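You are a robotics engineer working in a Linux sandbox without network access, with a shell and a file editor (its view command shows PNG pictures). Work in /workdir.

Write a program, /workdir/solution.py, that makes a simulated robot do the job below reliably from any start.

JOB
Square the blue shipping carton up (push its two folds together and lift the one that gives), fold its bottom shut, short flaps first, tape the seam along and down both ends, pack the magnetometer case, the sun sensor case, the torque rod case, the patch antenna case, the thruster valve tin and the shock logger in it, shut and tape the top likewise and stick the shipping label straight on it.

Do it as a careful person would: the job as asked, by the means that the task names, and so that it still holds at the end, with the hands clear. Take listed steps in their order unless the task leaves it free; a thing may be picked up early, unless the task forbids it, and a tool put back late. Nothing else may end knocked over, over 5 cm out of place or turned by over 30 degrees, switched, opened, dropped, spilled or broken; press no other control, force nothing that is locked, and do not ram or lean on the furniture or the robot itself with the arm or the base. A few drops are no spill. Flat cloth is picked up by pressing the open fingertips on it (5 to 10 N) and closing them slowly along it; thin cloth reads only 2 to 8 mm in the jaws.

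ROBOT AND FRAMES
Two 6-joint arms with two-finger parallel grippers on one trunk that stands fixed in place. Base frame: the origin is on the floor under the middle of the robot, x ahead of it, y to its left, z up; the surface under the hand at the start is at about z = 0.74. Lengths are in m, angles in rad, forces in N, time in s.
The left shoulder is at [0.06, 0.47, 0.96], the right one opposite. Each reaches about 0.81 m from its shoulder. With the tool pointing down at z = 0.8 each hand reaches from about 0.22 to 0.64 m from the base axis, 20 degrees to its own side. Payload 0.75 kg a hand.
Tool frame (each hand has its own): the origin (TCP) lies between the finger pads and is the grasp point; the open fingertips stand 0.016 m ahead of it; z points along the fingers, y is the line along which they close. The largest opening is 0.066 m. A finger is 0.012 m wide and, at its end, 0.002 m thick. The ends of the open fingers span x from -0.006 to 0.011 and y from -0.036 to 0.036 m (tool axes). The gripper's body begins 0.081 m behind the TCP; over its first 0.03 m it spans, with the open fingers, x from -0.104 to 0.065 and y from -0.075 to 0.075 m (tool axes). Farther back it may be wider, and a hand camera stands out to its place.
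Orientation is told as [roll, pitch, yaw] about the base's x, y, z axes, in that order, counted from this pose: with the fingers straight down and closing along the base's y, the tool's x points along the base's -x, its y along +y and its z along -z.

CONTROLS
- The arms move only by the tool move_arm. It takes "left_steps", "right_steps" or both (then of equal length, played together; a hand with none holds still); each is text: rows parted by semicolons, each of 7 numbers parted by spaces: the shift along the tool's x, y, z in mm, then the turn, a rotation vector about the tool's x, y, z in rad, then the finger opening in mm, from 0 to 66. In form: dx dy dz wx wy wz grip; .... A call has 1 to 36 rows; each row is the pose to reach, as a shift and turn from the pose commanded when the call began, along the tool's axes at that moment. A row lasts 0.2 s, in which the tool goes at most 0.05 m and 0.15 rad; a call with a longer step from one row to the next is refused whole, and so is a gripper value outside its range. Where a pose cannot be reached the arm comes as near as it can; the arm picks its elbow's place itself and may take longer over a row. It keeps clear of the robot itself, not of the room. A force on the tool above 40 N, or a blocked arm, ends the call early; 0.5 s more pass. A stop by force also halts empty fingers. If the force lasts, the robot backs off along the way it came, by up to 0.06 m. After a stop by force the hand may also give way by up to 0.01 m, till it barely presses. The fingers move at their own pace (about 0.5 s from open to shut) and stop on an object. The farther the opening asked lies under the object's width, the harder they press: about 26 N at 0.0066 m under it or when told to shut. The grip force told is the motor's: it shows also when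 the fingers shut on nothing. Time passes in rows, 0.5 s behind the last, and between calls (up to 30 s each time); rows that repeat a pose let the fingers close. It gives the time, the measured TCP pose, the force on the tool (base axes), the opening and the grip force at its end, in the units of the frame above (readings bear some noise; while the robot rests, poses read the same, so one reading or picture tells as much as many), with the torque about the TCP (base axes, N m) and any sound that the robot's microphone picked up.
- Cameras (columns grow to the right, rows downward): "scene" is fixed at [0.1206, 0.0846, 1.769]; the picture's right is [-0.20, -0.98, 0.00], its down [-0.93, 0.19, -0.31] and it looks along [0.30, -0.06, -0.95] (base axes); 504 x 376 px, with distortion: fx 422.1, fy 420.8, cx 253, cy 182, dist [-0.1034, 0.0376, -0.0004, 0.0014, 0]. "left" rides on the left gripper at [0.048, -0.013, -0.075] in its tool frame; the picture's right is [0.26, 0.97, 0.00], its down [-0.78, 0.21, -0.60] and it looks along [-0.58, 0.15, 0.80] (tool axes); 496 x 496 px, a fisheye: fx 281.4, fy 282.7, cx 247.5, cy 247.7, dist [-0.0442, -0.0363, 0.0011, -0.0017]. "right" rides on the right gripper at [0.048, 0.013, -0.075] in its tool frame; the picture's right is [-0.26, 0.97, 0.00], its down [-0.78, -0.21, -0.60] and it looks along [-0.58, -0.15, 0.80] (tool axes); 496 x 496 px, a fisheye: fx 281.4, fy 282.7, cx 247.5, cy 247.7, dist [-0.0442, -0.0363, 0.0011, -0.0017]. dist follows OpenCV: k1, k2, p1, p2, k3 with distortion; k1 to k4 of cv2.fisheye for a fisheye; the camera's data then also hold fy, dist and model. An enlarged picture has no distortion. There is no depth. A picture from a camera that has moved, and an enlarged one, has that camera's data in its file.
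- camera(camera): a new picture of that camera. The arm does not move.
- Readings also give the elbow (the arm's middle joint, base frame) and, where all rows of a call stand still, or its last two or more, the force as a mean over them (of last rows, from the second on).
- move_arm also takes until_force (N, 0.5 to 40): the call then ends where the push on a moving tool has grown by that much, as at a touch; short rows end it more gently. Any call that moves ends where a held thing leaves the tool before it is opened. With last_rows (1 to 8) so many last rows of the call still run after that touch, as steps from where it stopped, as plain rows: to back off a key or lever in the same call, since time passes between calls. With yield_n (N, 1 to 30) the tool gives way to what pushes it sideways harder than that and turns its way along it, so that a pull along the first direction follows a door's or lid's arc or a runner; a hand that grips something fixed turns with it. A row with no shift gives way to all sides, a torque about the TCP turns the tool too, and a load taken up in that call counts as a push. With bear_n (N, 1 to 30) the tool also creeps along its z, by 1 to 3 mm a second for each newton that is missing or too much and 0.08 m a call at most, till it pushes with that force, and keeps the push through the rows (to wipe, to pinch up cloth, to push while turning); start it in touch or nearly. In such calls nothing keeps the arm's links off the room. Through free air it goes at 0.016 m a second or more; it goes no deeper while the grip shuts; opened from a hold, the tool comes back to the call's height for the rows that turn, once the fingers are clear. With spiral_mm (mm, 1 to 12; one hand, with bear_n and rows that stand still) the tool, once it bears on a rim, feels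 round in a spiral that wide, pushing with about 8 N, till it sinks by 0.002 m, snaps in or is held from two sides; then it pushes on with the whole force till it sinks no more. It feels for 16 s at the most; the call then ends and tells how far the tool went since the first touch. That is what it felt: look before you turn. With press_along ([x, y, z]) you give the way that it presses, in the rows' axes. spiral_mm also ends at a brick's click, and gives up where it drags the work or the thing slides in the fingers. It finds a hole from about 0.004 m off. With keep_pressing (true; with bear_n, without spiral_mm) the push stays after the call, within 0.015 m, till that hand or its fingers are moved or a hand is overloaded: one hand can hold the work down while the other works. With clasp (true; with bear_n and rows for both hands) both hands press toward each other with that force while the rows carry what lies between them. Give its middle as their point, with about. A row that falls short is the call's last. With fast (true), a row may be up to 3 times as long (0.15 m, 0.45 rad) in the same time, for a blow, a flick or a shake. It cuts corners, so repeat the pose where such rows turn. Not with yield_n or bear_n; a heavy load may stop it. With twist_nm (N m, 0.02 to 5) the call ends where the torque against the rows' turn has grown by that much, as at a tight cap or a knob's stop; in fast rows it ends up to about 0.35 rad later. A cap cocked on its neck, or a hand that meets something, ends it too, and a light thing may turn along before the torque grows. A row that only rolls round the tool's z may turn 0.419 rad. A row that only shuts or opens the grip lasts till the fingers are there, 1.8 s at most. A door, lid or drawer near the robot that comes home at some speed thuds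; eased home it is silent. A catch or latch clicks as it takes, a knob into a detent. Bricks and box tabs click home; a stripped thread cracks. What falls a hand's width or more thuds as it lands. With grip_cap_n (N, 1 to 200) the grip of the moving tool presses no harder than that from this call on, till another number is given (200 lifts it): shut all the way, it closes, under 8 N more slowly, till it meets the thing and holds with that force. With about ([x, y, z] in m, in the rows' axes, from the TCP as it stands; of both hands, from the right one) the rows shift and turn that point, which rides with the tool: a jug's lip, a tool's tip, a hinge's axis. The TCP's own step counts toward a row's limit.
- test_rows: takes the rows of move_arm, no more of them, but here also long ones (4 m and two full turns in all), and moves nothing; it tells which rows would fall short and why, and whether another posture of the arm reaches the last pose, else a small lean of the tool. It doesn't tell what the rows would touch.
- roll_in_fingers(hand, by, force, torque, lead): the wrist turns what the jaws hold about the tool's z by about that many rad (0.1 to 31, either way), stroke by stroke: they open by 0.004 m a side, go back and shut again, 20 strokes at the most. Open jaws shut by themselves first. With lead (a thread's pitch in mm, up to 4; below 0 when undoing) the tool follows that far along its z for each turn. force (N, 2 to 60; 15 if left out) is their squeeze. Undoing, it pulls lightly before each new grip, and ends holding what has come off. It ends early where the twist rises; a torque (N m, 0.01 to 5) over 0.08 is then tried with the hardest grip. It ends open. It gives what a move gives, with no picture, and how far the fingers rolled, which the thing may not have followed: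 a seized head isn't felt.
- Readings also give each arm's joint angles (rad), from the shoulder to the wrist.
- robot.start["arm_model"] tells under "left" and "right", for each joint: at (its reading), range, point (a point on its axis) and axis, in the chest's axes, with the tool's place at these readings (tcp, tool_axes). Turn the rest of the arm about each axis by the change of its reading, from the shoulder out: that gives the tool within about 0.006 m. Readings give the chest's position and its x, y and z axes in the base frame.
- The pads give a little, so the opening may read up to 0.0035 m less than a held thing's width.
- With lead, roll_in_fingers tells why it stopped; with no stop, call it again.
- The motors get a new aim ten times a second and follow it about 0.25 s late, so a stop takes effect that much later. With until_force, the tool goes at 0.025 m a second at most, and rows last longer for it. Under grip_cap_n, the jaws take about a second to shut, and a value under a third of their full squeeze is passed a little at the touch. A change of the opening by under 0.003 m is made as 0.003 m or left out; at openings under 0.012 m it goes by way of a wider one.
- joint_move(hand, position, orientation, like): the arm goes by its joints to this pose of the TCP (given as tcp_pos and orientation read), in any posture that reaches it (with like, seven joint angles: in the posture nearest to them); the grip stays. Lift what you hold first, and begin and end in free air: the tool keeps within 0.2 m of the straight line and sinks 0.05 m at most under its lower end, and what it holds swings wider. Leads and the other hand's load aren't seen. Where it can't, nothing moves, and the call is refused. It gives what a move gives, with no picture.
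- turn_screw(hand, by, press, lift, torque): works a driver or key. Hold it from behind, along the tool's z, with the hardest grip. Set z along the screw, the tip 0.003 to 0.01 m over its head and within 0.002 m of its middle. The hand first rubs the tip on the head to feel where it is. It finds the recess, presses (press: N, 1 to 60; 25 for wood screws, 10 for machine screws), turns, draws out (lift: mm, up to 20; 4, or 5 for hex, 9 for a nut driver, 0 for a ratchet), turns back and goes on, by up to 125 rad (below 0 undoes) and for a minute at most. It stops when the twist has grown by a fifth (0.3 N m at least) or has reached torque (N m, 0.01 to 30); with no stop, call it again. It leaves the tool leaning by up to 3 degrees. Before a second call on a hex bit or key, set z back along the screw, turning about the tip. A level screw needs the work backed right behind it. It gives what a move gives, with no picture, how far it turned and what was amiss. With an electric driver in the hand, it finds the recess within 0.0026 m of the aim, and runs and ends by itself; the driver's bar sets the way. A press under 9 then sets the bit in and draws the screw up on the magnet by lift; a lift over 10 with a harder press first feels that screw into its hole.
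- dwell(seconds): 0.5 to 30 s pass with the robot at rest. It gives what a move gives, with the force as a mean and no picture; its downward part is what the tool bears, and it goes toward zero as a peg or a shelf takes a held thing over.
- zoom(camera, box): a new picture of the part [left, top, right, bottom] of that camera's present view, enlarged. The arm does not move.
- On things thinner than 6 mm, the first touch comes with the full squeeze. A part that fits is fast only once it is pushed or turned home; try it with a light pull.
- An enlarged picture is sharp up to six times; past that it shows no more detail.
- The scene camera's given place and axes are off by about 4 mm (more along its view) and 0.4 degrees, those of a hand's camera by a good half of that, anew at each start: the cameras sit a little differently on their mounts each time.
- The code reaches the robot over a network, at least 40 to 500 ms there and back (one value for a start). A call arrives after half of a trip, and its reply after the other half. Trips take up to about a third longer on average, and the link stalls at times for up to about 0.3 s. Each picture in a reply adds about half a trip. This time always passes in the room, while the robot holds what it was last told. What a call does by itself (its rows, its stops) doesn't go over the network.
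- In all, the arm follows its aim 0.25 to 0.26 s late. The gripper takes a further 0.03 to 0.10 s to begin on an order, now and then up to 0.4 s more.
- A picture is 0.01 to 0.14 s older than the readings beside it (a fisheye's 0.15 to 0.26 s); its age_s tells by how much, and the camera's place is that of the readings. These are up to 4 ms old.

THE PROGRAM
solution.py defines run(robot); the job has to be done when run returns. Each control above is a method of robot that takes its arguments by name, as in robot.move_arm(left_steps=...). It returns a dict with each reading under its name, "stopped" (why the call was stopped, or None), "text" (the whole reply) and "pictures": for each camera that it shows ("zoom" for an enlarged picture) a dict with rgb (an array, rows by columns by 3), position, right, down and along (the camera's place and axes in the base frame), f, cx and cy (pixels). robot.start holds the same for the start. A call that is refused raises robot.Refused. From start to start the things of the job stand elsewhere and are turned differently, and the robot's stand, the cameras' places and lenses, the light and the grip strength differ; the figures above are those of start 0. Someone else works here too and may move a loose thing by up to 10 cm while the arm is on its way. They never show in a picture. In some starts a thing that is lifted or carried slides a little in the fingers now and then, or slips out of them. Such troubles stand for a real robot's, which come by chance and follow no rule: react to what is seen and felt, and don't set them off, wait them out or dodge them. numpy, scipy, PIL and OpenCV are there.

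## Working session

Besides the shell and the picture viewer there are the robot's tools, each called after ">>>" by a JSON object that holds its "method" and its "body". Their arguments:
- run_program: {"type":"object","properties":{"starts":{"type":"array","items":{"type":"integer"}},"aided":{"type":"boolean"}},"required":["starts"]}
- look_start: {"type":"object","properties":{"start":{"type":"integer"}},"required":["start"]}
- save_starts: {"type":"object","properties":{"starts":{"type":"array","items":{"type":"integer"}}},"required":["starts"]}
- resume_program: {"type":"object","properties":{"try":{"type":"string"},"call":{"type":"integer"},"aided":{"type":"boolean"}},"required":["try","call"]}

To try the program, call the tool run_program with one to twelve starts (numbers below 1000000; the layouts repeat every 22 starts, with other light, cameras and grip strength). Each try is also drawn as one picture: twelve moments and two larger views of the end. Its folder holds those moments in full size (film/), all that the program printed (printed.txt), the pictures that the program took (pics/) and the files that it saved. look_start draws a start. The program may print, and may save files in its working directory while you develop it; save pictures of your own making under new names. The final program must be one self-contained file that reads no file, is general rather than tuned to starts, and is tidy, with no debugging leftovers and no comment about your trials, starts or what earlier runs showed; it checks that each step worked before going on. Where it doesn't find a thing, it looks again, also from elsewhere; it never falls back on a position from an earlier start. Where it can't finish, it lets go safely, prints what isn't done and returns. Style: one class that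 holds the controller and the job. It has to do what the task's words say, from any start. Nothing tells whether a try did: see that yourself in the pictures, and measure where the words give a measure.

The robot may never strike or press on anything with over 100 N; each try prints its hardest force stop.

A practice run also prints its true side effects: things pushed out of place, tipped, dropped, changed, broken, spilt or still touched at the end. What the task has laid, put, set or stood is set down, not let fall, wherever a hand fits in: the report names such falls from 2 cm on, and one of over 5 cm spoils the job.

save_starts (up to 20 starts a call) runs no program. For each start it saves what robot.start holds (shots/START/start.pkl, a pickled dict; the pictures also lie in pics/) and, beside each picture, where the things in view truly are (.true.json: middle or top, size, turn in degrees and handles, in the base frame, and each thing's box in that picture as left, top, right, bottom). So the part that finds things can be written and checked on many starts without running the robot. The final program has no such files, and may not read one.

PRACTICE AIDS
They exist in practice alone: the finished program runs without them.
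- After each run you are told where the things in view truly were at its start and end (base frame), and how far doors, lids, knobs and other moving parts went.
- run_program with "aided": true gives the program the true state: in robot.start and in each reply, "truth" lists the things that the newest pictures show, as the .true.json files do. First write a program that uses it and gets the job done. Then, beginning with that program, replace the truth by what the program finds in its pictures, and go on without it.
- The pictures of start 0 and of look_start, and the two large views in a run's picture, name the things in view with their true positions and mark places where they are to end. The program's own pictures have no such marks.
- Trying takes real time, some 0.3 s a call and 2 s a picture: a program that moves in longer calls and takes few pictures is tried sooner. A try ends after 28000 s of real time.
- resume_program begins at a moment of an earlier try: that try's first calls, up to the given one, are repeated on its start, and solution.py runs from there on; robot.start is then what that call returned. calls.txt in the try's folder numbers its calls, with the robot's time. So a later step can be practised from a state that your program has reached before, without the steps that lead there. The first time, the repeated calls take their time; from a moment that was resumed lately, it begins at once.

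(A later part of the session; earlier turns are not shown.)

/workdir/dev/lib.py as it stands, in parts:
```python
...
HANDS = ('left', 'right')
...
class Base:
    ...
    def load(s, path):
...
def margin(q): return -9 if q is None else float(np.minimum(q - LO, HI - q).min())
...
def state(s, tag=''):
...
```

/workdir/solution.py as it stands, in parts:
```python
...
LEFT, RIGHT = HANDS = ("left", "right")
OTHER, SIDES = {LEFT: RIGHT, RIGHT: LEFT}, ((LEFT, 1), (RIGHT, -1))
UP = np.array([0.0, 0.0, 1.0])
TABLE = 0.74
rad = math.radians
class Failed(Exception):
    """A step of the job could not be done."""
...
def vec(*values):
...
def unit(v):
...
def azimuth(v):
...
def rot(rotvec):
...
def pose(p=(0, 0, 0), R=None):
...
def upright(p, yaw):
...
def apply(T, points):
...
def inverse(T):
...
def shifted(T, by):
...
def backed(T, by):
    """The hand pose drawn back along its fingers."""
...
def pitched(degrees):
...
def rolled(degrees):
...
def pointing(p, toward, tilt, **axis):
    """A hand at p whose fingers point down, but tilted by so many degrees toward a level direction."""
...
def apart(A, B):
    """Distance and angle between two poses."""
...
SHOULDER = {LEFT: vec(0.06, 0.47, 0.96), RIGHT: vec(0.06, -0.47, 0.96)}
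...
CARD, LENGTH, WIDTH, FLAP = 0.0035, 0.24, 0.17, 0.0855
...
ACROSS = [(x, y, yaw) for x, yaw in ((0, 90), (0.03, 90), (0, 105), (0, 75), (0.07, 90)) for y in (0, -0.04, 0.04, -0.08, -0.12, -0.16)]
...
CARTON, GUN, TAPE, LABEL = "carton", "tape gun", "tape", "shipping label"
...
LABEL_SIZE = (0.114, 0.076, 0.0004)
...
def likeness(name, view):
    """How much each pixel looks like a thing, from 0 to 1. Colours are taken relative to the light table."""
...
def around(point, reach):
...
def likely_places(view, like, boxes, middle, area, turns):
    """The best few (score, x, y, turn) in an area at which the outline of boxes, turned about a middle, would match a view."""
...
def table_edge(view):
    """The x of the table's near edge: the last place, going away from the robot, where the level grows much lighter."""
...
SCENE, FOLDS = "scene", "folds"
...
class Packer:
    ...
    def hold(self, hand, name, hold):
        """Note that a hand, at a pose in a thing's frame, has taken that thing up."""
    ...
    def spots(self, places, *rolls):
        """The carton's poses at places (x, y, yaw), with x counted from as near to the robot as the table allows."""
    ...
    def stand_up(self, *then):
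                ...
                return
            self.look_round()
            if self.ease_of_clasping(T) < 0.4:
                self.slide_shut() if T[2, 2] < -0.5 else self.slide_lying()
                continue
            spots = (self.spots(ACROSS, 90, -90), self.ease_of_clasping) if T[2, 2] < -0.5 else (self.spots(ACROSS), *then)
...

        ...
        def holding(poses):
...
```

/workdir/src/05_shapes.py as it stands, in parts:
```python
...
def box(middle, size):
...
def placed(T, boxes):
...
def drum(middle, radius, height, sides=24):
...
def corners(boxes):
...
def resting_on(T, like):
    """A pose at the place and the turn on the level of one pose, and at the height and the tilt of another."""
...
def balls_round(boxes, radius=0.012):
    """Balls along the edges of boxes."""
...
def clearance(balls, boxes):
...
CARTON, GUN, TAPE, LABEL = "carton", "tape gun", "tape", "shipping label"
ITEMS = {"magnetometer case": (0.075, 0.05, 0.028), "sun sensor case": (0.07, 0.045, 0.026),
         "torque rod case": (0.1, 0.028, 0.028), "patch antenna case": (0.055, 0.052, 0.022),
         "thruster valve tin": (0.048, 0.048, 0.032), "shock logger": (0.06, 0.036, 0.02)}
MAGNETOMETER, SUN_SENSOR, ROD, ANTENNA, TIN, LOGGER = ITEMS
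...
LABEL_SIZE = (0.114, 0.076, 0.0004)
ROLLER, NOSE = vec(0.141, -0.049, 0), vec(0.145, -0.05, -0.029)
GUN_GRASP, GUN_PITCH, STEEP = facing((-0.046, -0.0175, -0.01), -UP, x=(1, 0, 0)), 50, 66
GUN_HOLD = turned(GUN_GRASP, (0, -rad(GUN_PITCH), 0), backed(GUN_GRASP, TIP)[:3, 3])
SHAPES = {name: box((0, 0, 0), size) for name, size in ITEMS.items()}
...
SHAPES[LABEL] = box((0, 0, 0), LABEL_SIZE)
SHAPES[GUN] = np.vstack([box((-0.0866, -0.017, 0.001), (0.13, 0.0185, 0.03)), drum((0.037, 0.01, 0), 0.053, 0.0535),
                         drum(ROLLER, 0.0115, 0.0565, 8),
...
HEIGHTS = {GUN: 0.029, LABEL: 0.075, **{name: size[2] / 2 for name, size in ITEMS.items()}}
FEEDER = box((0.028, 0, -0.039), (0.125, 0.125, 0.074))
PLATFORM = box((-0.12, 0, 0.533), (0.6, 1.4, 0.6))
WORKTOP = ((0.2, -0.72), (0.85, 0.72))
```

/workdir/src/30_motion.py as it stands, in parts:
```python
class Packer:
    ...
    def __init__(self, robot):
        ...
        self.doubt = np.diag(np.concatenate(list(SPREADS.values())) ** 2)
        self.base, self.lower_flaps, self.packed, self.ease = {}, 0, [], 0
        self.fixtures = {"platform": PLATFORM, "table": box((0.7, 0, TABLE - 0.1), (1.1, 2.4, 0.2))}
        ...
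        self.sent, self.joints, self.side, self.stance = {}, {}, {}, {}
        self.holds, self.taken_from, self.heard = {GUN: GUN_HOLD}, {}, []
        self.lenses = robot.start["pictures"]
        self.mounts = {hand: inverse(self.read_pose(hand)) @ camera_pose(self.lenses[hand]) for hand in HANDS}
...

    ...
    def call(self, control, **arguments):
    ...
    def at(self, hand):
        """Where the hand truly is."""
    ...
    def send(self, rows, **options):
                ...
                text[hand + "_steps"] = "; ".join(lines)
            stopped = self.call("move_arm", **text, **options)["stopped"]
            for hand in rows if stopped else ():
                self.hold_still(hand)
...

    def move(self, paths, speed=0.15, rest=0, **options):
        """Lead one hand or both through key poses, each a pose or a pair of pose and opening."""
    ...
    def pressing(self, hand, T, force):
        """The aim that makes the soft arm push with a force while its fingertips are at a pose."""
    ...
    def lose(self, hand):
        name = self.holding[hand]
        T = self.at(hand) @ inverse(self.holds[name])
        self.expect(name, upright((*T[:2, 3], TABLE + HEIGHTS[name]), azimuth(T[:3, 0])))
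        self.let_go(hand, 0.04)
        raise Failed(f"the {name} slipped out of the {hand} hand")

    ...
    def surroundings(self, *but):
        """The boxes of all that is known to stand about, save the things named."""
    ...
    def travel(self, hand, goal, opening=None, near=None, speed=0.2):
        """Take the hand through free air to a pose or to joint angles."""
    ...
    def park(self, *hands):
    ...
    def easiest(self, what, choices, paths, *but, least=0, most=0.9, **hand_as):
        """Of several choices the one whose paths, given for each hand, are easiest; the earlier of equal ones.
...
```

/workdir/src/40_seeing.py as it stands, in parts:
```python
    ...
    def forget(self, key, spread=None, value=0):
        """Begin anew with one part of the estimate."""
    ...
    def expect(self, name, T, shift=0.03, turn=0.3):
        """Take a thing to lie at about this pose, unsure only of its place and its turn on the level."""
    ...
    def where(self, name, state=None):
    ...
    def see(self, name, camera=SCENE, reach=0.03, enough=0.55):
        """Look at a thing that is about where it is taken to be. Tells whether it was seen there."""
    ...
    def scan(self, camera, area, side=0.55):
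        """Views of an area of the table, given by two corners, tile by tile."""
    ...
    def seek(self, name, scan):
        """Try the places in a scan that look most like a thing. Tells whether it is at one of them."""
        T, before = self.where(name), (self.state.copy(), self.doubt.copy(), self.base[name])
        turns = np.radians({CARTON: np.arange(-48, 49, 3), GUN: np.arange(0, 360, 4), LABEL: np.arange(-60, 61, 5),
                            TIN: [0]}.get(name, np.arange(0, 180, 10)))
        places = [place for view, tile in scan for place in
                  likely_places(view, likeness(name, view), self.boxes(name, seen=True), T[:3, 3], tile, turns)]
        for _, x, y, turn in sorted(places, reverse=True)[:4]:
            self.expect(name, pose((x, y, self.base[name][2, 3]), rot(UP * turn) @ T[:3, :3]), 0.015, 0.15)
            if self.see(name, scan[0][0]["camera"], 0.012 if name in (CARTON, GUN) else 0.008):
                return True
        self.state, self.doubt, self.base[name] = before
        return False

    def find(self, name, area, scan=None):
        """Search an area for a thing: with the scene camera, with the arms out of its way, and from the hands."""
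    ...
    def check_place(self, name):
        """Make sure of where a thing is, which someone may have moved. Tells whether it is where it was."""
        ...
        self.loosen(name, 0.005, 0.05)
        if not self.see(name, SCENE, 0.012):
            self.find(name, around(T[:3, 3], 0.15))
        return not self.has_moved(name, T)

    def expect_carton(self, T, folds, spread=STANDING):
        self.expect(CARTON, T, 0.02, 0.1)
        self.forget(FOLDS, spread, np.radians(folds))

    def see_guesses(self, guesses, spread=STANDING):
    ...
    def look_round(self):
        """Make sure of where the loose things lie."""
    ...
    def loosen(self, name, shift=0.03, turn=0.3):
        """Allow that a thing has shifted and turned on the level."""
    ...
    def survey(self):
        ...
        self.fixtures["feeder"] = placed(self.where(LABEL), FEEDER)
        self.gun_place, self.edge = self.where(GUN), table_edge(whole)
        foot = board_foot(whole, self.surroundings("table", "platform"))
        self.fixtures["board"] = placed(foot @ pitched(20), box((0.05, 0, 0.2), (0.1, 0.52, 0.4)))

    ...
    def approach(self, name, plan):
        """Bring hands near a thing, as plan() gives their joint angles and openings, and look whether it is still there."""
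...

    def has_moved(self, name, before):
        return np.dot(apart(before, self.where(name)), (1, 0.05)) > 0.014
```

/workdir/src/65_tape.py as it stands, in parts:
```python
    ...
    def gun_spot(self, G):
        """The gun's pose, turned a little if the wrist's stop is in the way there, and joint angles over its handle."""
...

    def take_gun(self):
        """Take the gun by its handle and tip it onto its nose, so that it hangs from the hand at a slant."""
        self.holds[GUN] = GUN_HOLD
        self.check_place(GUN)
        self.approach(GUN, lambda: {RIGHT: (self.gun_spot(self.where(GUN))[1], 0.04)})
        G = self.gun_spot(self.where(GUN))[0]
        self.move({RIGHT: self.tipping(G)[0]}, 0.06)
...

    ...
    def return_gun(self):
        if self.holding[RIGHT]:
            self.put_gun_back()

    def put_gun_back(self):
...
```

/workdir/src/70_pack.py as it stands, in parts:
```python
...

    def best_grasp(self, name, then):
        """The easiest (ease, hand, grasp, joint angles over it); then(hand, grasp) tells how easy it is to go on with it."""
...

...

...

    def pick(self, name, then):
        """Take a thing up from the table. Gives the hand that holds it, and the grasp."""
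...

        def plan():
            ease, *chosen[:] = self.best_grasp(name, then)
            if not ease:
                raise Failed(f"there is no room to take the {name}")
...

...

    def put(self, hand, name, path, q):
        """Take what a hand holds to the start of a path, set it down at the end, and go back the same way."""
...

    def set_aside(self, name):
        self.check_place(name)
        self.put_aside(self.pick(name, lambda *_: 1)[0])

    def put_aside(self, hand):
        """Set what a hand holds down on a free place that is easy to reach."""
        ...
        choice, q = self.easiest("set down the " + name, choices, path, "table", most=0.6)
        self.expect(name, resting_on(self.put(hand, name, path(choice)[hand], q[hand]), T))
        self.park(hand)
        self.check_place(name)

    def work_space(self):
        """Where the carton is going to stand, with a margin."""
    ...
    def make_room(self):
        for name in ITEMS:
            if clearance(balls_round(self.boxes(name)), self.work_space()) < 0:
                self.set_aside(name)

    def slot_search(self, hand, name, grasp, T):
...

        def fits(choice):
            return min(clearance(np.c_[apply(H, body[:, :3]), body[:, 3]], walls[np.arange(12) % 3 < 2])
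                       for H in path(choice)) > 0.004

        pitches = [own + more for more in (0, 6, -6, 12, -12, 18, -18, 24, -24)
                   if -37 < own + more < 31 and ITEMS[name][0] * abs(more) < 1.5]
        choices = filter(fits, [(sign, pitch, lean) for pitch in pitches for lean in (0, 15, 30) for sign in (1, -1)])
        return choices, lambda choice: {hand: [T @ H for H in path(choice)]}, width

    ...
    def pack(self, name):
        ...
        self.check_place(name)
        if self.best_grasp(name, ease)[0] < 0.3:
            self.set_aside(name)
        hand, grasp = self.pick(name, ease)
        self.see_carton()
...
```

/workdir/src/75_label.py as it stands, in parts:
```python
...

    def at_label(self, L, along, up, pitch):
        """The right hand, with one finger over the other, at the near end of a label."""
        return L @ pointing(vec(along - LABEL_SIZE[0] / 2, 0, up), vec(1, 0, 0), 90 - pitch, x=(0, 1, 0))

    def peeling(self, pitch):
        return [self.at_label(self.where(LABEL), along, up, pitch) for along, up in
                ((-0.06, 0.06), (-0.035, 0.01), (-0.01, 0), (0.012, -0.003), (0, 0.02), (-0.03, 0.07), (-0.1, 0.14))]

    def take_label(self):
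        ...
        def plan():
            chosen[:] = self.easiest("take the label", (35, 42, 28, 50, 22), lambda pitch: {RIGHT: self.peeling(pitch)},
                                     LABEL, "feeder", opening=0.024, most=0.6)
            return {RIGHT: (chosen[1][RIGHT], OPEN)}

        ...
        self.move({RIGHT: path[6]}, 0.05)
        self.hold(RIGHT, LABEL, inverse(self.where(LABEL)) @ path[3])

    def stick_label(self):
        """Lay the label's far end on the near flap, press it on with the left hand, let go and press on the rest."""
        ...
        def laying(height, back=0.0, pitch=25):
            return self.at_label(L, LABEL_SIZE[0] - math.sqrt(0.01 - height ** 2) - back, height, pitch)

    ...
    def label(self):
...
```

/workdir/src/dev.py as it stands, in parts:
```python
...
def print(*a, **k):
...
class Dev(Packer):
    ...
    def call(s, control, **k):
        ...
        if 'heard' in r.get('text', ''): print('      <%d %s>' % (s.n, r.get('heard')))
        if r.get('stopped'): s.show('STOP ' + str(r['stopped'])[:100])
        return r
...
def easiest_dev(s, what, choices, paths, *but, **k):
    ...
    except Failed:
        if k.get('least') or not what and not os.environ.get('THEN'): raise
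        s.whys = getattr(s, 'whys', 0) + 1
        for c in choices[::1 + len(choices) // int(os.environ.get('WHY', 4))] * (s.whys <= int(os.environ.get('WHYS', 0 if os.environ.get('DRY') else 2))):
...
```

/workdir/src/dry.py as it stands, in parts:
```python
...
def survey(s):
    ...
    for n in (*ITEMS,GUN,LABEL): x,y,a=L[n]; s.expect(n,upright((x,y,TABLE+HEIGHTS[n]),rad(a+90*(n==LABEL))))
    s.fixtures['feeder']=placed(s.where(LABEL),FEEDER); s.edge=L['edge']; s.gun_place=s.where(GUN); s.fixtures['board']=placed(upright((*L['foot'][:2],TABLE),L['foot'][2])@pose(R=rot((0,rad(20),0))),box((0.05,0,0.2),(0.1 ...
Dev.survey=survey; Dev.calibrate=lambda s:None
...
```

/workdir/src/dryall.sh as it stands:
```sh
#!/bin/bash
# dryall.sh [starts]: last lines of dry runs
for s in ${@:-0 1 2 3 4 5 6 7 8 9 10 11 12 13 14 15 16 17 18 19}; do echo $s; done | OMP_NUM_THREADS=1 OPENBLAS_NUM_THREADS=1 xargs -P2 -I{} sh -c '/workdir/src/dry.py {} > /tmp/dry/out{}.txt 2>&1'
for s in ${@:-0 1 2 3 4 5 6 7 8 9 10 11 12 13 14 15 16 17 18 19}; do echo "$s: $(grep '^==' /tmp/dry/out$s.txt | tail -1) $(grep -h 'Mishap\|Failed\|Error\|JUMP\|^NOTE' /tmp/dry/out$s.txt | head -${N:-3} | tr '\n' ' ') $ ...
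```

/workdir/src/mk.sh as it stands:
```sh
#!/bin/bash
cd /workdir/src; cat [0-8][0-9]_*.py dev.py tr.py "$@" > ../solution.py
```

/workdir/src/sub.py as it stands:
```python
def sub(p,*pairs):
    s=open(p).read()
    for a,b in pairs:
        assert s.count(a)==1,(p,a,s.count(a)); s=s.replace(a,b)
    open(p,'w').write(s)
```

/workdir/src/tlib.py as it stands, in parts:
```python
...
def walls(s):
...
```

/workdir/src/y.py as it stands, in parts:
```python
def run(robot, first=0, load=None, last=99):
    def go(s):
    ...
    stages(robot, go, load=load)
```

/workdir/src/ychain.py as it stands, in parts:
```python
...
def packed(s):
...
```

View /tmp/a.png

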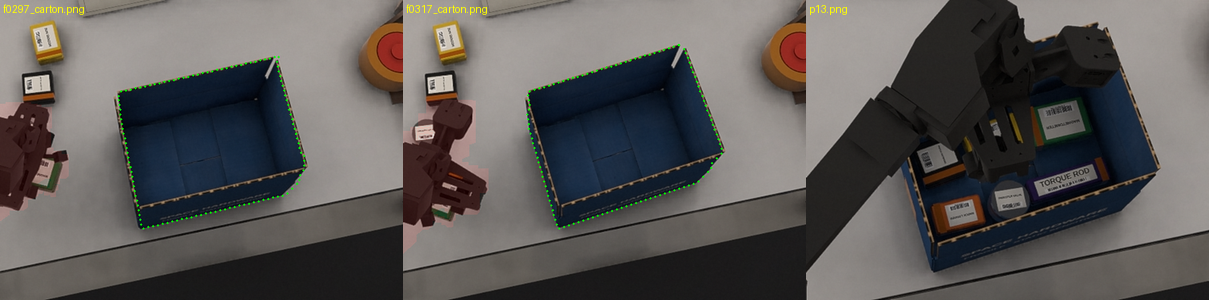

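```bash
cd /workdir/src; python3 - <<'E'
from sub import sub
sub('05_shapes.py',
 ('PLATFORM = box((-0.12, 0, 0.533), (0.6, 1.4, 0.6))',
  'PLATFORM = np.vstack([box((-0.12, 0, 0.533), (0.6, 1.4, 0.6)), box((-0.27, 0, 1.3), (0.16, 0.16, 1))])'),
 ('WORKTOP = ((0.2, -0.72), (0.85, 0.72))', '''WORKTOP = ((0.2, -0.72), (0.85, 0.72))


def ways_to_lie(name):
    """The poses in which a thing that falls may come to rest on the table."""
    turns = {GUN: [pitched(-21.6) @ rolled(-90), pitched(-6.7) @ rolled(90), rolled(180)], TIN: []}
    turns = [pose(), *turns.get(name, [rolled(90), pitched(90)])]
    return [shifted(T, UP * (TABLE - corners(placed(T, SHAPES[name]))[..., 2].min())) for T in turns]
'''))
sub('30_motion.py',
 ('''            stopped = self.call("move_arm", **text, **options)["stopped"]
''', '''            reply = self.call("move_arm", **text, **options)
            stopped = reply["stopped"] or "out of reach" in reply["text"]
'''),
 ('''        self.holds, self.taken_from, self.heard = {GUN: GUN_HOLD}, {}, []
''', '''        self.holds, self.taken_from, self.fallen, self.heard = {GUN: GUN_HOLD}, {}, set(), []
'''),
 ('''        T = self.at(hand) @ inverse(self.holds[name])
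        self.expect(name, upright((*T[:2, 3], TABLE + HEIGHTS[name]), azimuth(T[:3, 0])))
''', '''        self.expect(name, resting_on(self.at(hand) @ inverse(self.holds[name]), self.taken_from[name]))
        self.fallen.add(name)
'''))
sub('40_seeing.py',
 ('''        T, before = self.where(name), (self.state.copy(), self.doubt.copy(), self.base[name])
''', '''        before = self.state.copy(), self.doubt.copy(), self.base[name]
'''),
 ('''        places = [place for view, tile in scan for place in
                  likely_places(view, likeness(name, view), self.boxes(name, seen=True), T[:3, 3], tile, turns)]
        for _, x, y, turn in sorted(places, reverse=True)[:4]:
            self.expect(name, pose((x, y, self.base[name][2, 3]), rot(UP * turn) @ T[:3, :3]), 0.015, 0.15)
            if self.see(name, scan[0][0]["camera"], 0.012 if name in (CARTON, GUN) else 0.008):
                return True
''', '''        self.loosen(name)
        places = []
        for T in ways_to_lie(name) if name in self.fallen else [self.where(name)]:
            self.expect(name, T)
            for view, tile in scan:
                found = likely_places(view, likeness(name, view), self.boxes(name, seen=True), T[:3, 3], tile, turns)
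                places += [(score, pose((x, y, T[2, 3]), rot(UP * turn) @ T[:3, :3])) for score, x, y, turn in found]
        for _, T in sorted(places, key=lambda place: -place[0])[:4]:
            self.expect(name, T, 0.015, 0.15)
            if self.see(name, scan[0][0]["camera"], 0.012 if name in (CARTON, GUN) else 0.008):
                self.fallen.discard(name)
                return True
'''),
 ('''        if not self.see(name, SCENE, 0.012):
            self.find(name, around(T[:3, 3], 0.15))
''', '''        if name in self.fallen or not self.see(name, SCENE, 0.012):
            self.find(name, around(T[:3, 3], 0.15))
'''),
 ('''        self.expect(CARTON, T, 0.02, 0.1)
        self.forget(FOLDS, spread, np.radians(folds))
''', '''        """Flaps that have never been folded stand quite straight."""
        straight = np.r_[False, np.abs(folds[1:]) < 15]
        self.expect(CARTON, T, 0.02, 0.1)
        self.forget(FOLDS, np.where(straight, 0.02, spread), np.where(straight, 0, np.radians(folds)))
'''),
 ('''        self.gun_place, self.edge = self.where(GUN), table_edge(whole)
''', '''        self.edge = table_edge(whole)
'''))
sub('30_motion.py',
 ('self.base, self.lower_flaps, self.packed, self.ease = {}, 0, [], 0', 'self.base, self.lower_flaps, self.gun_place, self.edge, self.ease = {}, 0, None, None, 0'))
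sub('65_tape.py',
 ('''    def take_gun(self):
        """Take the gun by its handle and tip it onto its nose, so that it hangs from the hand at a slant."""
        self.holds[GUN] = GUN_HOLD
        self.check_place(GUN)
        self.approach(GUN, lambda: {RIGHT: (self.gun_spot(self.where(GUN))[1], 0.04)})
''', '''    def topple_gun(self):
        """Tip the gun, which a fall has left standing on its roll, onto the side on which it lay."""
        G = self.where(GUN)
        back, top = unit(G[:3, 2] * (1, 1, 0)), apply(G, ROLL) + UP * 0.036

        def path(choice):
            turn, tilt, sign = choice
            out = rot(UP * rad(turn)) @ unit((top - SHOULDER[RIGHT]) * (1, 1, 0))
            return {RIGHT: [pointing(top + back * by + UP * up, out, tilt, x=out * sign)
                            for by, up in ((0.05, 0.06), (0.05, 0), (-0.035, 0), (-0.02, 0.07))]}

        choices = [(turn, tilt, sign) for tilt in (0, 20, 40) for turn in (0, 40, -40) for sign in (-1, 1)]
        choice, q = self.easiest("lay the tape gun flat", choices, path, GUN, opening=0, most=0.6)
        self.travel(RIGHT, q[RIGHT], 0)
        self.move(path(choice), 0.03)
        self.expect(GUN, shifted(G, -back * 0.07))
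        self.fallen.add(GUN)
        self.park(RIGHT)

    def take_gun(self):
        """Take the gun by its handle and tip it onto its nose, so that it hangs from the hand at a slant."""
        self.holds[GUN] = GUN_HOLD
        self.check_place(GUN)
        if abs(self.where(GUN)[2, 2]) < 0.5:
            self.topple_gun()
            self.check_place(GUN)
        if self.where(GUN)[2, 2] < 0.5:
            raise Failed("the tape gun doesn't lie right side up")
        self.approach(GUN, lambda: {RIGHT: (self.gun_spot(self.where(GUN))[1], 0.04)})
        self.gun_place = self.where(GUN) if self.gun_place is None else self.gun_place
'''),
 ('''        if self.holding[RIGHT]:
            self.put_gun_back()
''', '''        if not self.holding[RIGHT] and self.has_moved(GUN, self.gun_place, 0.03):
            self.take_gun()
        if self.holding[RIGHT]:
            self.put_gun_back()
'''),
 ('''        self.holds[GUN] = GUN_HOLD
        self.park(RIGHT)
''', '''        self.holds[GUN] = GUN_HOLD
        self.park(RIGHT)
        self.check_place(GUN)
'''))
sub('40_seeing.py', ('''    def has_moved(self, name, before):
        return np.dot(apart(before, self.where(name)), (1, 0.05)) > 0.014''', '''    def has_moved(self, name, before, by=0.014):
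        return name in self.fallen or np.dot(apart(before, self.where(name)), (1, 0.05)) > by'''))
sub('05_shapes.py',
 ('ROLLER, NOSE = vec(0.141, -0.049, 0), vec(0.145, -0.05, -0.029)', 'ROLL, ROLLER, NOSE = vec(0.037, 0.01, 0), vec(0.141, -0.049, 0), vec(0.145, -0.05, -0.029)'),
 ('drum((0.037, 0.01, 0), 0.053, 0.0535)', 'drum(ROLL, 0.053, 0.0535)'))
sub('70_pack.py',
 ('''    def set_aside(self, name):
        self.check_place(name)
        self.put_aside(self.pick(name, lambda *_: 1)[0])
''', '''    def draw_nearer(self, name):
        """Draw a thing toward a shoulder, with the fingertips pressed on its top."""
        T, boxes, others = self.where(name), self.boxes(name), self.surroundings(name, "table")
        top, balls = vec(*T[:2, 3], corners(boxes)[..., 2].max()), balls_round(boxes)

        def shift(hand, turn):
            return rot(UP * rad(turn)) @ unit((SHOULDER[hand] - top) * (1, 1, 0)) * 0.09

        def path(choice):
            hand, turn, tilt, sign = choice
            by = shift(hand, turn)
            H = pointing(top - unit(by) * min(ITEMS[name][:2]) / 4, -unit(shift(hand, 0)), tilt, x=UP * sign)
            return {hand: [shifted(backed(H, 0.04), UP * 0.04), shifted(H, UP * 0.008), H, shifted(H, by),
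                           shifted(H, by + UP * 0.05)]}

        choices = [(hand, turn, tilt, sign) for turn in (0, 25, -25, 50, -50) for hand in HANDS
                   for tilt, sign in ((30, 1), (45, -1), (55, -1))
                   if min(clearance(balls + (*shift(hand, turn) * t, 0), others) for t in (0.3, 0.6, 1)) > 0.003]
        choice, q = self.easiest("draw the " + name + " nearer", choices, path, name, opening=0.016, most=0.6)
        hand = choice[0]
        _, over, first, last, away = path(choice)[hand]
        self.park(OTHER[hand])
        self.travel(hand, q[hand], 0.016)
        self.move({hand: over}, 0.06)
        self.move({hand: [self.pressing(hand, H, -UP * 6) for H in (first, last)] + [away]}, 0.03)
        self.expect(name, shifted(T, shift(*choice[:2])))
        self.park(hand)
        self.check_place(name)

    def set_aside(self, name, until):
        """Move a thing to where it is easy to reach and out of the way, till a condition holds."""
        for _ in range(3):
            if until():
                return
            if self.best_grasp(name)[0] < 0.3:
                self.draw_nearer(name)
            else:
                self.put_aside(self.pick(name)[0])
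'''),
 ('def best_grasp(self, name, then):', 'def best_grasp(self, name, then=lambda hand, grasp: 1):'),
 ('''    def pick(self, name, then):''', '''    def pick(self, name, *then):'''),
 ('self.best_grasp(name, then)\n            if not ease', 'self.best_grasp(name, *then)\n            if not ease'),
 ('''        for name in ITEMS:
            if clearance(balls_round(self.boxes(name)), self.work_space()) < 0:
                self.set_aside(name)
''', '''        self.look_round()
        for name in ITEMS:
            self.set_aside(name, lambda: clearance(balls_round(self.boxes(name)), self.work_space()) > 0)
'''),
 ('''        def fits(choice):
            return min(clearance(np.c_[apply(H, body[:, :3]), body[:, 3]], walls[np.arange(12) % 3 < 2])
                       for H in path(choice)) > 0.004
''', '''        def margin(choice):
            return min(clearance(np.c_[apply(H, body[:, :3]), body[:, 3]], walls[np.arange(12) % 3 < 2])
                       for H in path(choice))
'''),
 ('''        choices = filter(fits, [(sign, pitch, lean) for pitch in pitches for lean in (0, 15, 30) for sign in (1, -1)])
''', '''        choices = ((sign, pitch, lean) for least, most in ((0.011, 1), (0.004, 0.011)) for pitch in pitches
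                   for lean in (0, 15, 30) for sign in (1, -1) if least < margin((sign, pitch, lean)) <= most)
'''),
 ('''        if self.best_grasp(name, ease)[0] < 0.3:
            self.set_aside(name)
''', '''        self.set_aside(name, lambda: self.best_grasp(name, ease)[0] > 0.3)
'''),
 ('''        self.put(hand, name, path(choice)[hand], q[hand])
        self.packed.append(name)
''', '''        self.put(hand, name, path(choice)[hand], q[hand])
'''))
sub('dry.py', (' s.gun_place=s.where(GUN);', ''))
sub('dev.py', ("        if r.get('stopped'):", "        if 'out of reach' in r.get('text', ''): print('SHORT', s.n, [l for l in r['text'].split('\\n') if 'out of reach' in l])\n        if r.get('stopped'):"))
E
grep -n "packed\|gun_place" *.py | grep -v "^old" | cut -c1-140; ./mk.sh y.py; cp ../solution.py /tmp/copy.py; SOL=/tmp/copy.py N=3 ./dryall.sh 3 6 9 10 11 12; for i in 3 6; do WHYS=1 WHY=8 ./dry.py $i | grep why | cut -c1-300; done
```

```text
30_motion.py:10:        self.base, self.lower_flaps, self.gun_place, self.edge, self.ease = {}, 0, None, None, 0
65_tape.py:82:        self.gun_place = self.where(GUN) if self.gun_place is None else self.gun_place
65_tape.py:109:        if not self.holding[RIGHT] and self.has_moved(GUN, self.gun_place, 0.03):
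65_tape.py:115:        G = self.gun_spot(self.gun_place)[0]
80_job.py:64:            print("The carton is packed, taped and labelled.")
t4.py:3:    G = s.gun_spot(s.gun_place)[0]; hold_now(s)
ychain.py:9:def packed(s):
ychain.py:13:    if os.environ.get('DRY'): stages(robot, 'survey', 'square_up', up, shorts, diag, *TAPE, back, relabel, lay, up, packed, sho
3: == 16 stick the label on NOTE 0.39,0.00,90  NOTE 0.39,-0.16,135 e0.65 NOTE 0.39,0.04,105   dry end 3 1158.3
6: == 16 stick the label on NOTE 0.35,0.00,90  NOTE 0.35,-0.16,135 e0.90 NOTE 0.38,0.00,90   dry end 6 1090.5
9: == 8 pack the magnetometer case NOTE 0.35,-0.04,90  NOTE 0.35,-0.16,135 e0.90 NOTE 0.38,0.04,90   dry end 9 630.0
10: == 16 stick the label on NOTE 0.35,0.00,90  NOTE 0.35,-0.16,135 e0.90 NOTE 0.35,0.00,90   dry end 10 1248.
11: == 10 pack the torque rod case NOTE 0.35,0.00,90  NOTE 0.32,-0.10,145 e0.86 NOTE 0.42,0.04,90   dry end 11 676.4
12: == 10 pack the torque rod case NOTE 0.35,0.00,90  NOTE 0.32,-0.10,145 e0.86 NOTE 0.35,0.04,90   dry end 12 663.5
   why ['T', 0.05, 0] left 
   why ['T', 0.05, 0] left 
   why ['T', 0.05, 0] left 
   why ['T', 0.05, 0] left 
   why ['T', 0.05, 0] left 
   why ['T', 0.05, 0] left 
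   why 35 right {'room': 9, 'reach': 9, 'bend': 9, 'gap': (9, ''), 'lost': 0} || {'room': (0.1), 'reach': (0.022), 'bend': (1.14), 'gap': ((0.06), 'board', 1), 'lost': 2}
   why 42 right {'room': 9, 'reach': 9, 'bend': 9, 'gap': (9, ''), 'lost': 0} || {'room': (0.1), 'reach': (0.016), 'bend': (1.16), 'gap': ((0.06), 'board', 1), 'lost': 2}
   why 28 right {'room': (0.07), 'reach': (0.025), 'bend': (1.15), 'gap': ((0.059), 'board', 1), 'lost': 2} || {'room': (0.08), 'reach': (0.025), 'bend': (1.15), 'gap': ((0.059), 'board', 1), 'lost': 2}
   why 50 right {'room': (0.06), 'reach': (0.008), 'bend': (1.24), 'gap': ((0.059), 'board', 1), 'lost': 2} || {'room': (0.06), 'reach': (0.008), 'bend': (1.24), 'gap': ((0.059), 'board', 1), 'lost': 2}
   why 22 right {'room': (0.05), 'reach': (0.026), 'bend': (1.17), 'gap': ((0.039), 'carton', 1), 'lost': 2} || {'room': (0.05), 'reach': (0.026), 'bend': (1.17), 'gap': ((0.039), 'carton', 1), 'lost': 2}
```

```bash
cd /workdir/src; for i in 9 11 12; do echo "--- $i"; grep -v "checkp\|^  File\|^    [~a-z]" /tmp/dry/out$i.txt | tail -14 | cut -c1-170; done; python3 - <<'E'
import pickle, numpy as np
L=pickle.load(open('/workdir/dev/layouts.pkl','rb'))
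for k in sorted(L): print(k, np.round(L[k]['shipping label'],2), np.round(L[k]['tape gun'],2), round(L[k]['edge'],2), np.round(L[k]['foot'],2))
E
```

```text
--- 9
  easiest hold the carton T {'r': (0.97, [-0.1, 0.1, 2.2, -2.1, -1.2, 0.9])}
  easiest hold the carton T {'l': (0.98, [-0.3, 0.6, 2.1, 1.4, -1.3, -0.5])}
  easiest hold the carton T {'r': (0.98, [0.3, 0.6, 2.1, -1.4, -1.3, 0.5])}
  easiest hold the carton T {'l': (0.41, [-0.3, 0.7, 2.0, 1.5, -1.5, -2.0])}
  easiest hold the carton T {'r': (0.97, [0.3, 0.7, 2.0, -1.5, -1.5, 2.0])}
NOTE 0.38,0.04,90 
== 8 pack the magnetometer case
Mishap: there is no room to draw the magnetometer case nearer.
Mishap: there is no room to draw the magnetometer case nearer.
Mishap: there is no room to draw the magnetometer case nearer.
Traceback (most recent call last):
Failed: there is no room to draw the magnetometer case nearer

dry end 9 630.0
--- 11
== 8 pack the magnetometer case
  easiest take the magnetometer case ['T', 0.05, 0] {'l': (0.99, [-0.4, 0.7, 1.2, 0.0, 1.2, -0.6])}
  easiest pack the magnetometer case [1, 18, 15] {'l': (0.92, [-0.8, 0.5, 1.2, -0.2, 0.8, -2.3])}
== 9 pack the sun sensor case
  easiest take the sun sensor case ['T', 0.045, 0] {'l': (0.98, [-0.7, 0.1, 2.2, 0.0, 0.8, -1.5])}
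  easiest pack the sun sensor case [-1, 0, 15] {'l': (0.89, [-0.8, 0.5, 1.1, 0.1, 1.1, 0.7])}
== 10 pack the torque rod case
Mishap: there is no room to draw the torque rod case nearer.
Mishap: there is no room to draw the torque rod case nearer.
Mishap: there is no room to draw the torque rod case nearer.
Traceback (most recent call last):
Failed: there is no room to draw the torque rod case nearer

dry end 11 676.4999999999999
--- 12
== 8 pack the magnetometer case
  easiest take the magnetometer case ['T', 0.05, -12] {'l': (0.46, [-0.2, 0.9, 0.9, -0.2, 1.1, 1.5])}
  easiest pack the magnetometer case [-1, -30, 0] {'l': (0.99, [-1.0, 0.4, 1.4, -0.1, 0.8, 0.7])}
== 9 pack the sun sensor case
  easiest take the sun sensor case ['T', 0.045, 0] {'l': (0.99, [-0.4, 0.6, 1.4, 0.0, 1.2, 0.9])}
  easiest pack the sun sensor case [-1, 0, 0] {'l': (0.89, [-1.0, 0.5, 1.1, 0.3, 1.4, 0.5])}
== 10 pack the torque rod case
Mishap: there is no room to draw the torque rod case nearer.
Mishap: there is no room to draw the torque rod case nearer.
Mishap: there is no room to draw the torque rod case nearer.
Traceback (most recent call last):
Failed: there is no room to draw the torque rod case nearer

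dry end 12 663.5999999999999
0 [  0.66  -0.36 -92.  ] [ 0.42 -0.41 26.  ] 0.2 [0.66 0.03 0.09]
1 [  0.68  -0.47 -72.  ] [ 0.44 -0.49 20.  ] 0.19 [ 0.65 -0.08 -0.03]
2 [  0.7   -0.34 -66.  ] [ 0.44 -0.34  5.  ] 0.24 [ 0.65 -0.02  0.  ]
3 [  0.74  -0.4  -90.  ] [ 0.5  -0.41  4.  ] 0.3 [0.71 0.   0.  ]
4 [  0.73  -0.36 -74.  ] [ 0.48 -0.36 -8.  ] 0.25 [0.71 0.   0.  ]
5 [  0.73  -0.32 -91.  ] [  0.47  -0.43 -14.  ] 0.25 [0.71 0.   0.  ]
6 [   0.76   -0.32 -128.  ] [ 0.46 -0.39 20.  ] 0.25 [0.69 0.07 0.  ]
7 [   0.67   -0.31 -101.  ] [ 0.44 -0.35 26.  ] 0.24 [0.71 0.   0.  ]
8 [   0.68   -0.42 -109.  ] [ 0.4  -0.46 22.  ] 0.2 [0.71 0.02 0.  ]
9 [   0.69   -0.4  -109.  ] [ 0.44 -0.47 12.  ] 0.25 [ 0.71 -0.07  0.  ]
10 [   0.68   -0.49 -106.  ] [ 0.45 -0.49 12.  ] 0.25 [0.71 0.   0.  ]
11 [  0.75  -0.35 -60.  ] [ 0.49 -0.34  0.  ] 0.18 [0.71 0.   0.  ]
12 [  0.68  -0.35 -90.  ] [ 0.44 -0.37  2.  ] 0.25 [0.72 0.01 0.  ]
13 [  0.68  -0.55 -90.  ] [ 0.45 -0.58  4.  ] 0.26 [ 0.71 -0.19  0.  ]
14 [  0.73  -0.35 -64.  ] [ 0.43 -0.31 -4.  ] 0.25 [0.71 0.   0.  ]
15 [  0.67  -0.36 -60.  ] [ 0.43 -0.39 -2.  ] 0.25 [ 0.72  0.02 -0.05]
16 [  0.65  -0.51 -89.  ] [ 0.44 -0.59  6.  ] 0.26 [ 0.72 -0.12  0.1 ]
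17 [  0.68  -0.44 -72.  ] [ 0.45 -0.49 33.  ] 0.26 [ 0.68 -0.08 -0.04]
18 [  0.77  -0.4  -67.  ] [ 0.5  -0.43 20.  ] 0.25 [ 0.77 -0.03  0.1 ]
19 [  0.68  -0.35 -90.  ] [ 0.44 -0.38  2.  ] 0.25 [0.71 0.   0.  ]
```

```bash
cd /workdir/src; python3 - <<'E'
from sub import sub
sub('dev.py', ("        if k.get('least') or not what and not os.environ.get('THEN'): raise\n", "        if k.get('least') or not what and not os.environ.get('THEN') or os.environ.get('WHAT', '') not in what: raise\n"))
E
./mk.sh y.py; (WHAT=draw WHYS=1 WHY=12 ./dry.py 9 | grep why | cut -c1-230) & (WHAT=draw WHYS=1 WHY=12 ./dry.py 12 | grep why | cut -c1-230 > /tmp/o12); wait; echo; cat /tmp/o12
```

```text
   why ['right', 25, 30, 1] right {'room': 9, 'reach': 9, 'bend': 9, 'gap': (9, ''), 'lost': 0} || {'room': 9, 'reach': 9, 'bend': 9, 'gap': (9, ''), 'lost': 0}
   why ['right', 25, 55, -1] right {'room': (0.29), 'reach': (0.101), 'bend': (0.1), 'gap': ((-0.015), 'carton', 0)} || {'room': 9, 'reach': 9, 'bend': 9, 'gap': (9, ''), 'lost': 0}
   why ['left', -25, 45, -1] left {'room': (0.04), 'reach': (0.02), 'bend': (0.13), 'gap': ((-0.04), 'carton', 1)} || {'room': 9, 'reach': 9, 'bend': 9, 'gap': (9, ''), 'lost': 0}
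   why ['right', 50, 30, 1] right {'room': 9, 'reach': 9, 'bend': 9, 'gap': (9, ''), 'lost': 0} || {'room': 9, 'reach': 9, 'bend': 9, 'gap': (9, ''), 'lost': 0}
   why ['right', 50, 55, -1] right {'room': (0.3), 'reach': (0.104), 'bend': (0.11), 'gap': ((-0.015), 'carton', 0)} || {'room': (0.04), 'reach': (0.105), 'bend': (0.11), 'gap': ((-0.015), 'carton', 0), 'lost': 2}
   why ['left', -50, 45, -1] left {'room': (0.06), 'reach': (0.024), 'bend': (0.21), 'gap': ((-0.038), 'carton', 1)} || {'room': 9, 'reach': 9, 'bend': 9, 'gap': (9, ''), 'lost': 0}

   why ['left', 0, 30, 1] left {'room': 9, 'reach': 9, 'bend': 9, 'gap': (9, ''), 'lost': 0} || {'room': 9, 'reach': 9, 'bend': 9, 'gap': (9, ''), 'lost': 0}
   why ['right', 0, 30, 1] right 
   why ['left', 25, 30, 1] left {'room': 9, 'reach': 9, 'bend': 9, 'gap': (9, ''), 'lost': 0} || {'room': 9, 'reach': 9, 'bend': 9, 'gap': (9, ''), 'lost': 0}
   why ['right', 25, 30, 1] right 
   why ['left', -25, 30, 1] left {'room': 9, 'reach': 9, 'bend': 9, 'gap': (9, ''), 'lost': 0} || {'room': 9, 'reach': 9, 'bend': 9, 'gap': (9, ''), 'lost': 0}
   why ['right', -25, 30, 1] right 
   why ['left', 50, 30, 1] left {'room': 9, 'reach': 9, 'bend': 9, 'gap': (9, ''), 'lost': 0} || {'room': 9, 'reach': 9, 'bend': 9, 'gap': (9, ''), 'lost': 0}
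   why ['right', 50, 30, 1] right 
   why ['left', -50, 30, 1] left {'room': 9, 'reach': 9, 'bend': 9, 'gap': (9, ''), 'lost': 0} || {'room': 9, 'reach': 9, 'bend': 9, 'gap': (9, ''), 'lost': 0}
   why ['right', -50, 30, 1] right 
```

```bash
cd /workdir/src; python3 - <<'E'
from sub import sub
sub('70_pack.py',
 ('''    def best_grasp(self, name, then=lambda hand, grasp: 1):''', '''    def best_grasp(self, name, then=lambda hand, grasp: 1):'''),
 ('''            hand, turn, tilt, sign = choice
            by = shift(hand, turn)
            H = pointing(top - unit(by) * min(ITEMS[name][:2]) / 4, -unit(shift(hand, 0)), tilt, x=UP * sign)
''', '''            hand, turn, tilt, swivel = choice
            by = shift(hand, turn)
            H = pointing(top - unit(by) * min(ITEMS[name][:2]) / 4, -unit(shift(hand, swivel)), tilt, x=-UP)
'''),
 ('''        choices = [(hand, turn, tilt, sign) for turn in (0, 25, -25, 50, -50) for hand in HANDS
                   for tilt, sign in ((30, 1), (45, -1), (55, -1))
                   if min(clearance(balls + (*shift(hand, turn) * t, 0), others) for t in (0.3, 0.6, 1)) > 0.003]
        choice, q = self.easiest("draw the " + name + " nearer", choices, path, name, opening=0.016, most=0.6)
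''', '''        choices = [(hand, turn, tilt, swivel) for turn in (0, 25, -25, 50, -50) for hand in HANDS
                   if min(clearance(balls + (*shift(hand, turn) * t, 0), others) for t in (0.3, 0.6, 1)) > 0.003
                   for tilt in (30, 40, 50) for swivel in (0, 25, -25)]
        try:
            choice, q = self.easiest("", choices, path, name, opening=0.016, least=0.2, most=0.6)
        except Failed:
            return
'''),
 ('"""Draw a thing toward a shoulder, with the fingertips pressed on its top."""', '"""Draw a thing toward a shoulder, with the fingertips pressed on its top, if there is room for that."""'),
 ('''    def set_aside(self, name, until):
        """Move a thing to where it is easy to reach and out of the way, till a condition holds."""
        for _ in range(3):
            if until():
                return
            if self.best_grasp(name)[0] < 0.3:
                self.draw_nearer(name)
            else:
                self.put_aside(self.pick(name)[0])
''', '''    def set_aside(self, name, ease):
        """Move a thing to where it is out of the way and easy to reach, if ease() is low and that can be done."""
        for _ in range(2):
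            if ease() < 0.3 and self.best_grasp(name)[0] < 0.3:
                self.draw_nearer(name)
        if ease() < 0.3 and self.best_grasp(name)[0]:
            self.put_aside(self.pick(name)[0])
'''),
 ('''        self.look_round()
        for name in ITEMS:
            self.set_aside(name, lambda: clearance(balls_round(self.boxes(name)), self.work_space()) > 0)
''', '''        """Clear the carton's place, and bring in what would be hard to reach once it stands there."""
        def ease():
            self.fixtures["standing carton"] = placed(self.spots(ACROSS)[0], box((0, 0, 0), (LENGTH + 0.04, WIDTH + 0.04, 0.2)))
            ease = self.best_grasp(name)[0]
            del self.fixtures["standing carton"]
            return ease * (clearance(balls_round(self.boxes(name)), self.work_space()) > 0)

        self.look_round()
        for name in ITEMS:
            self.set_aside(name, ease)
'''),
 ('self.set_aside(name, lambda: self.best_grasp(name, ease)[0] > 0.3)', 'self.set_aside(name, lambda: self.best_grasp(name, ease)[0])'))
sub('75_label.py',
 ('''    def at_label(self, L, along, up, pitch):
        """The right hand, with one finger over the other, at the near end of a label."""
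        return L @ pointing(vec(along - LABEL_SIZE[0] / 2, 0, up), vec(1, 0, 0), 90 - pitch, x=(0, 1, 0))

    def peeling(self, pitch):
        return [self.at_label(self.where(LABEL), along, up, pitch) for along, up in
''', '''    def at_label(self, L, along, up, pitch, skew):
        """The right hand, with one finger over the other, at the near end of a label."""
        return L @ pointing(vec(along - LABEL_SIZE[0] / 2, 0, up), vec(1, 0, 0), 90 - pitch, x=(0, 1, 0)) @ pitched(skew)

    def peeling(self, choice):
        return [self.at_label(self.where(LABEL), along, up, *choice) for along, up in
'''),
 ('''            chosen[:] = self.easiest("take the label", (35, 42, 28, 50, 22), lambda pitch: {RIGHT: self.peeling(pitch)},
                                     LABEL, "feeder", opening=0.024, most=0.6)
''', '''            choices = [(pitch, skew) for skew in (0, 15, -15, 30, -30) for pitch in (35, 42, 28, 50, 22)]
            chosen[:] = self.easiest("take the label", choices, lambda choice: {RIGHT: self.peeling(choice)},
                                     LABEL, "feeder", opening=0.024, most=0.5)
'''),
 ('''        self.hold(RIGHT, LABEL, inverse(self.where(LABEL)) @ path[3])
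''', '''        self.hold(RIGHT, LABEL, inverse(self.where(LABEL)) @ path[3])
        self.skew = chosen[0][1]
'''),
 ('- back, height, pitch)', '- back, height, pitch, self.skew)'))
E
./mk.sh y.py; cp ../solution.py /tmp/copy.py; SOL=/tmp/copy.py N=3 ./dryall.sh 3 6 9 10 11 12; for i in 3 6 9 10 11 12; do grep "Mishap\|take the label\|lay the label" /tmp/dry/out$i.txt | uniq | cut -c1-200; done;  WHAT=lay WHYS=1 WHY=8 ./dry.py 3 | grep why | cut -c1-300
```

```text
3: == 16 stick the label on NOTE 0.39,0.00,90  NOTE 0.39,-0.16,135 e0.65 NOTE 0.39,0.04,105   dry end 3 1160.3
6: == 16 stick the label on NOTE 0.35,0.00,90  NOTE 0.35,-0.16,135 e0.90 NOTE 0.38,0.00,90   dry end 6 1163.7
9: == 16 stick the label on NOTE 0.35,-0.04,90  NOTE 0.35,-0.16,135 e0.90 NOTE 0.38,0.04,90   dry end 9 1247.1
10: == 16 stick the label on NOTE 0.35,0.00,90  NOTE 0.35,-0.16,135 e0.90 NOTE 0.35,0.00,90   dry end 10 1249.
11: == 16 stick the label on NOTE 0.35,0.00,90  NOTE 0.32,-0.10,145 e0.86 NOTE 0.42,0.04,90   dry end 11 1224.
12: == 16 stick the label on NOTE 0.35,0.00,90  NOTE 0.32,-0.10,145 e0.86 NOTE 0.35,0.04,90   dry end 12 1186.
  easiest take the label [35, 0] {'r': (0.63, [0.2, 0.4, 1.9, 0.7, -0.2, 1.0])}
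Mishap: there is no room to lay the label.
Failed: there is no room to lay the label
  easiest take the label [35, 15] {'r': (0.71, [0.6, 0.8, 1.2, 2.0, -0.8, 0.3])}
  easiest lay the label 0 {'r': (0.58, [0.5, 0.8, 1.1, 0.8, 2.0, -0.6]), 'l': (0.69, [-1.1, 0.6, 1.3, -0.6, 0.7, -0.2])}
  easiest take the label [35, 0] {'r': (0.98, [0.4, 0.4, 1.9, 1.6, -0.6, 0.5])}
  easiest lay the label 0 {'r': (0.98, [0.4, 0.6, 1.4, 0.9, 1.8, -0.7]), 'l': (0.69, [-1.1, 0.6, 1.3, -0.6, 0.7, -0.2])}
  easiest take the label [35, 0] {'r': (0.82, [0.2, 0.3, 2.1, 1.1, -0.4, 0.8])}
  easiest lay the label 0 {'r': (0.98, [0.4, 0.6, 1.4, 0.9, 1.8, -0.7]), 'l': (0.69, [-1.1, 0.6, 1.3, -0.6, 0.7, -0.2])}
  easiest take the label [35, 0] {'r': (0.84, [-0.1, 0.5, 1.7, 1.5, 0.5, -0.3])}
  easiest lay the label 0 {'r': (0.98, [0.4, 0.6, 1.4, 0.9, 1.8, -0.7]), 'l': (0.69, [-1.1, 0.6, 1.3, -0.6, 0.7, -0.2])}
  easiest take the label [35, 0] {'r': (0.82, [0.3, 0.3, 2.1, 0.9, -0.4, 0.9])}
  easiest lay the label 0 {'r': (0.98, [0.4, 0.6, 1.4, 0.9, 1.8, -0.7]), 'l': (0.69, [-1.1, 0.6, 1.3, -0.6, 0.7, -0.2])}
   why 0 right {'room': (0.45), 'reach': (0.117), 'bend': (1.65), 'gap': ((0.067), 'platfo', 0)} || {'room': (0.12), 'reach': (0.117), 'bend': (1.65), 'gap': ((0.067), 'platfo', 0)}
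   why 0 left {'room': (0.38), 'reach': (0.036), 'bend': (0.99), 'gap': ((0.067), 'platfo', 0), 'lost': 1} || {'room': 9, 'reach': 9, 'bend': 9, 'gap': (9, ''), 'lost': 0}
```

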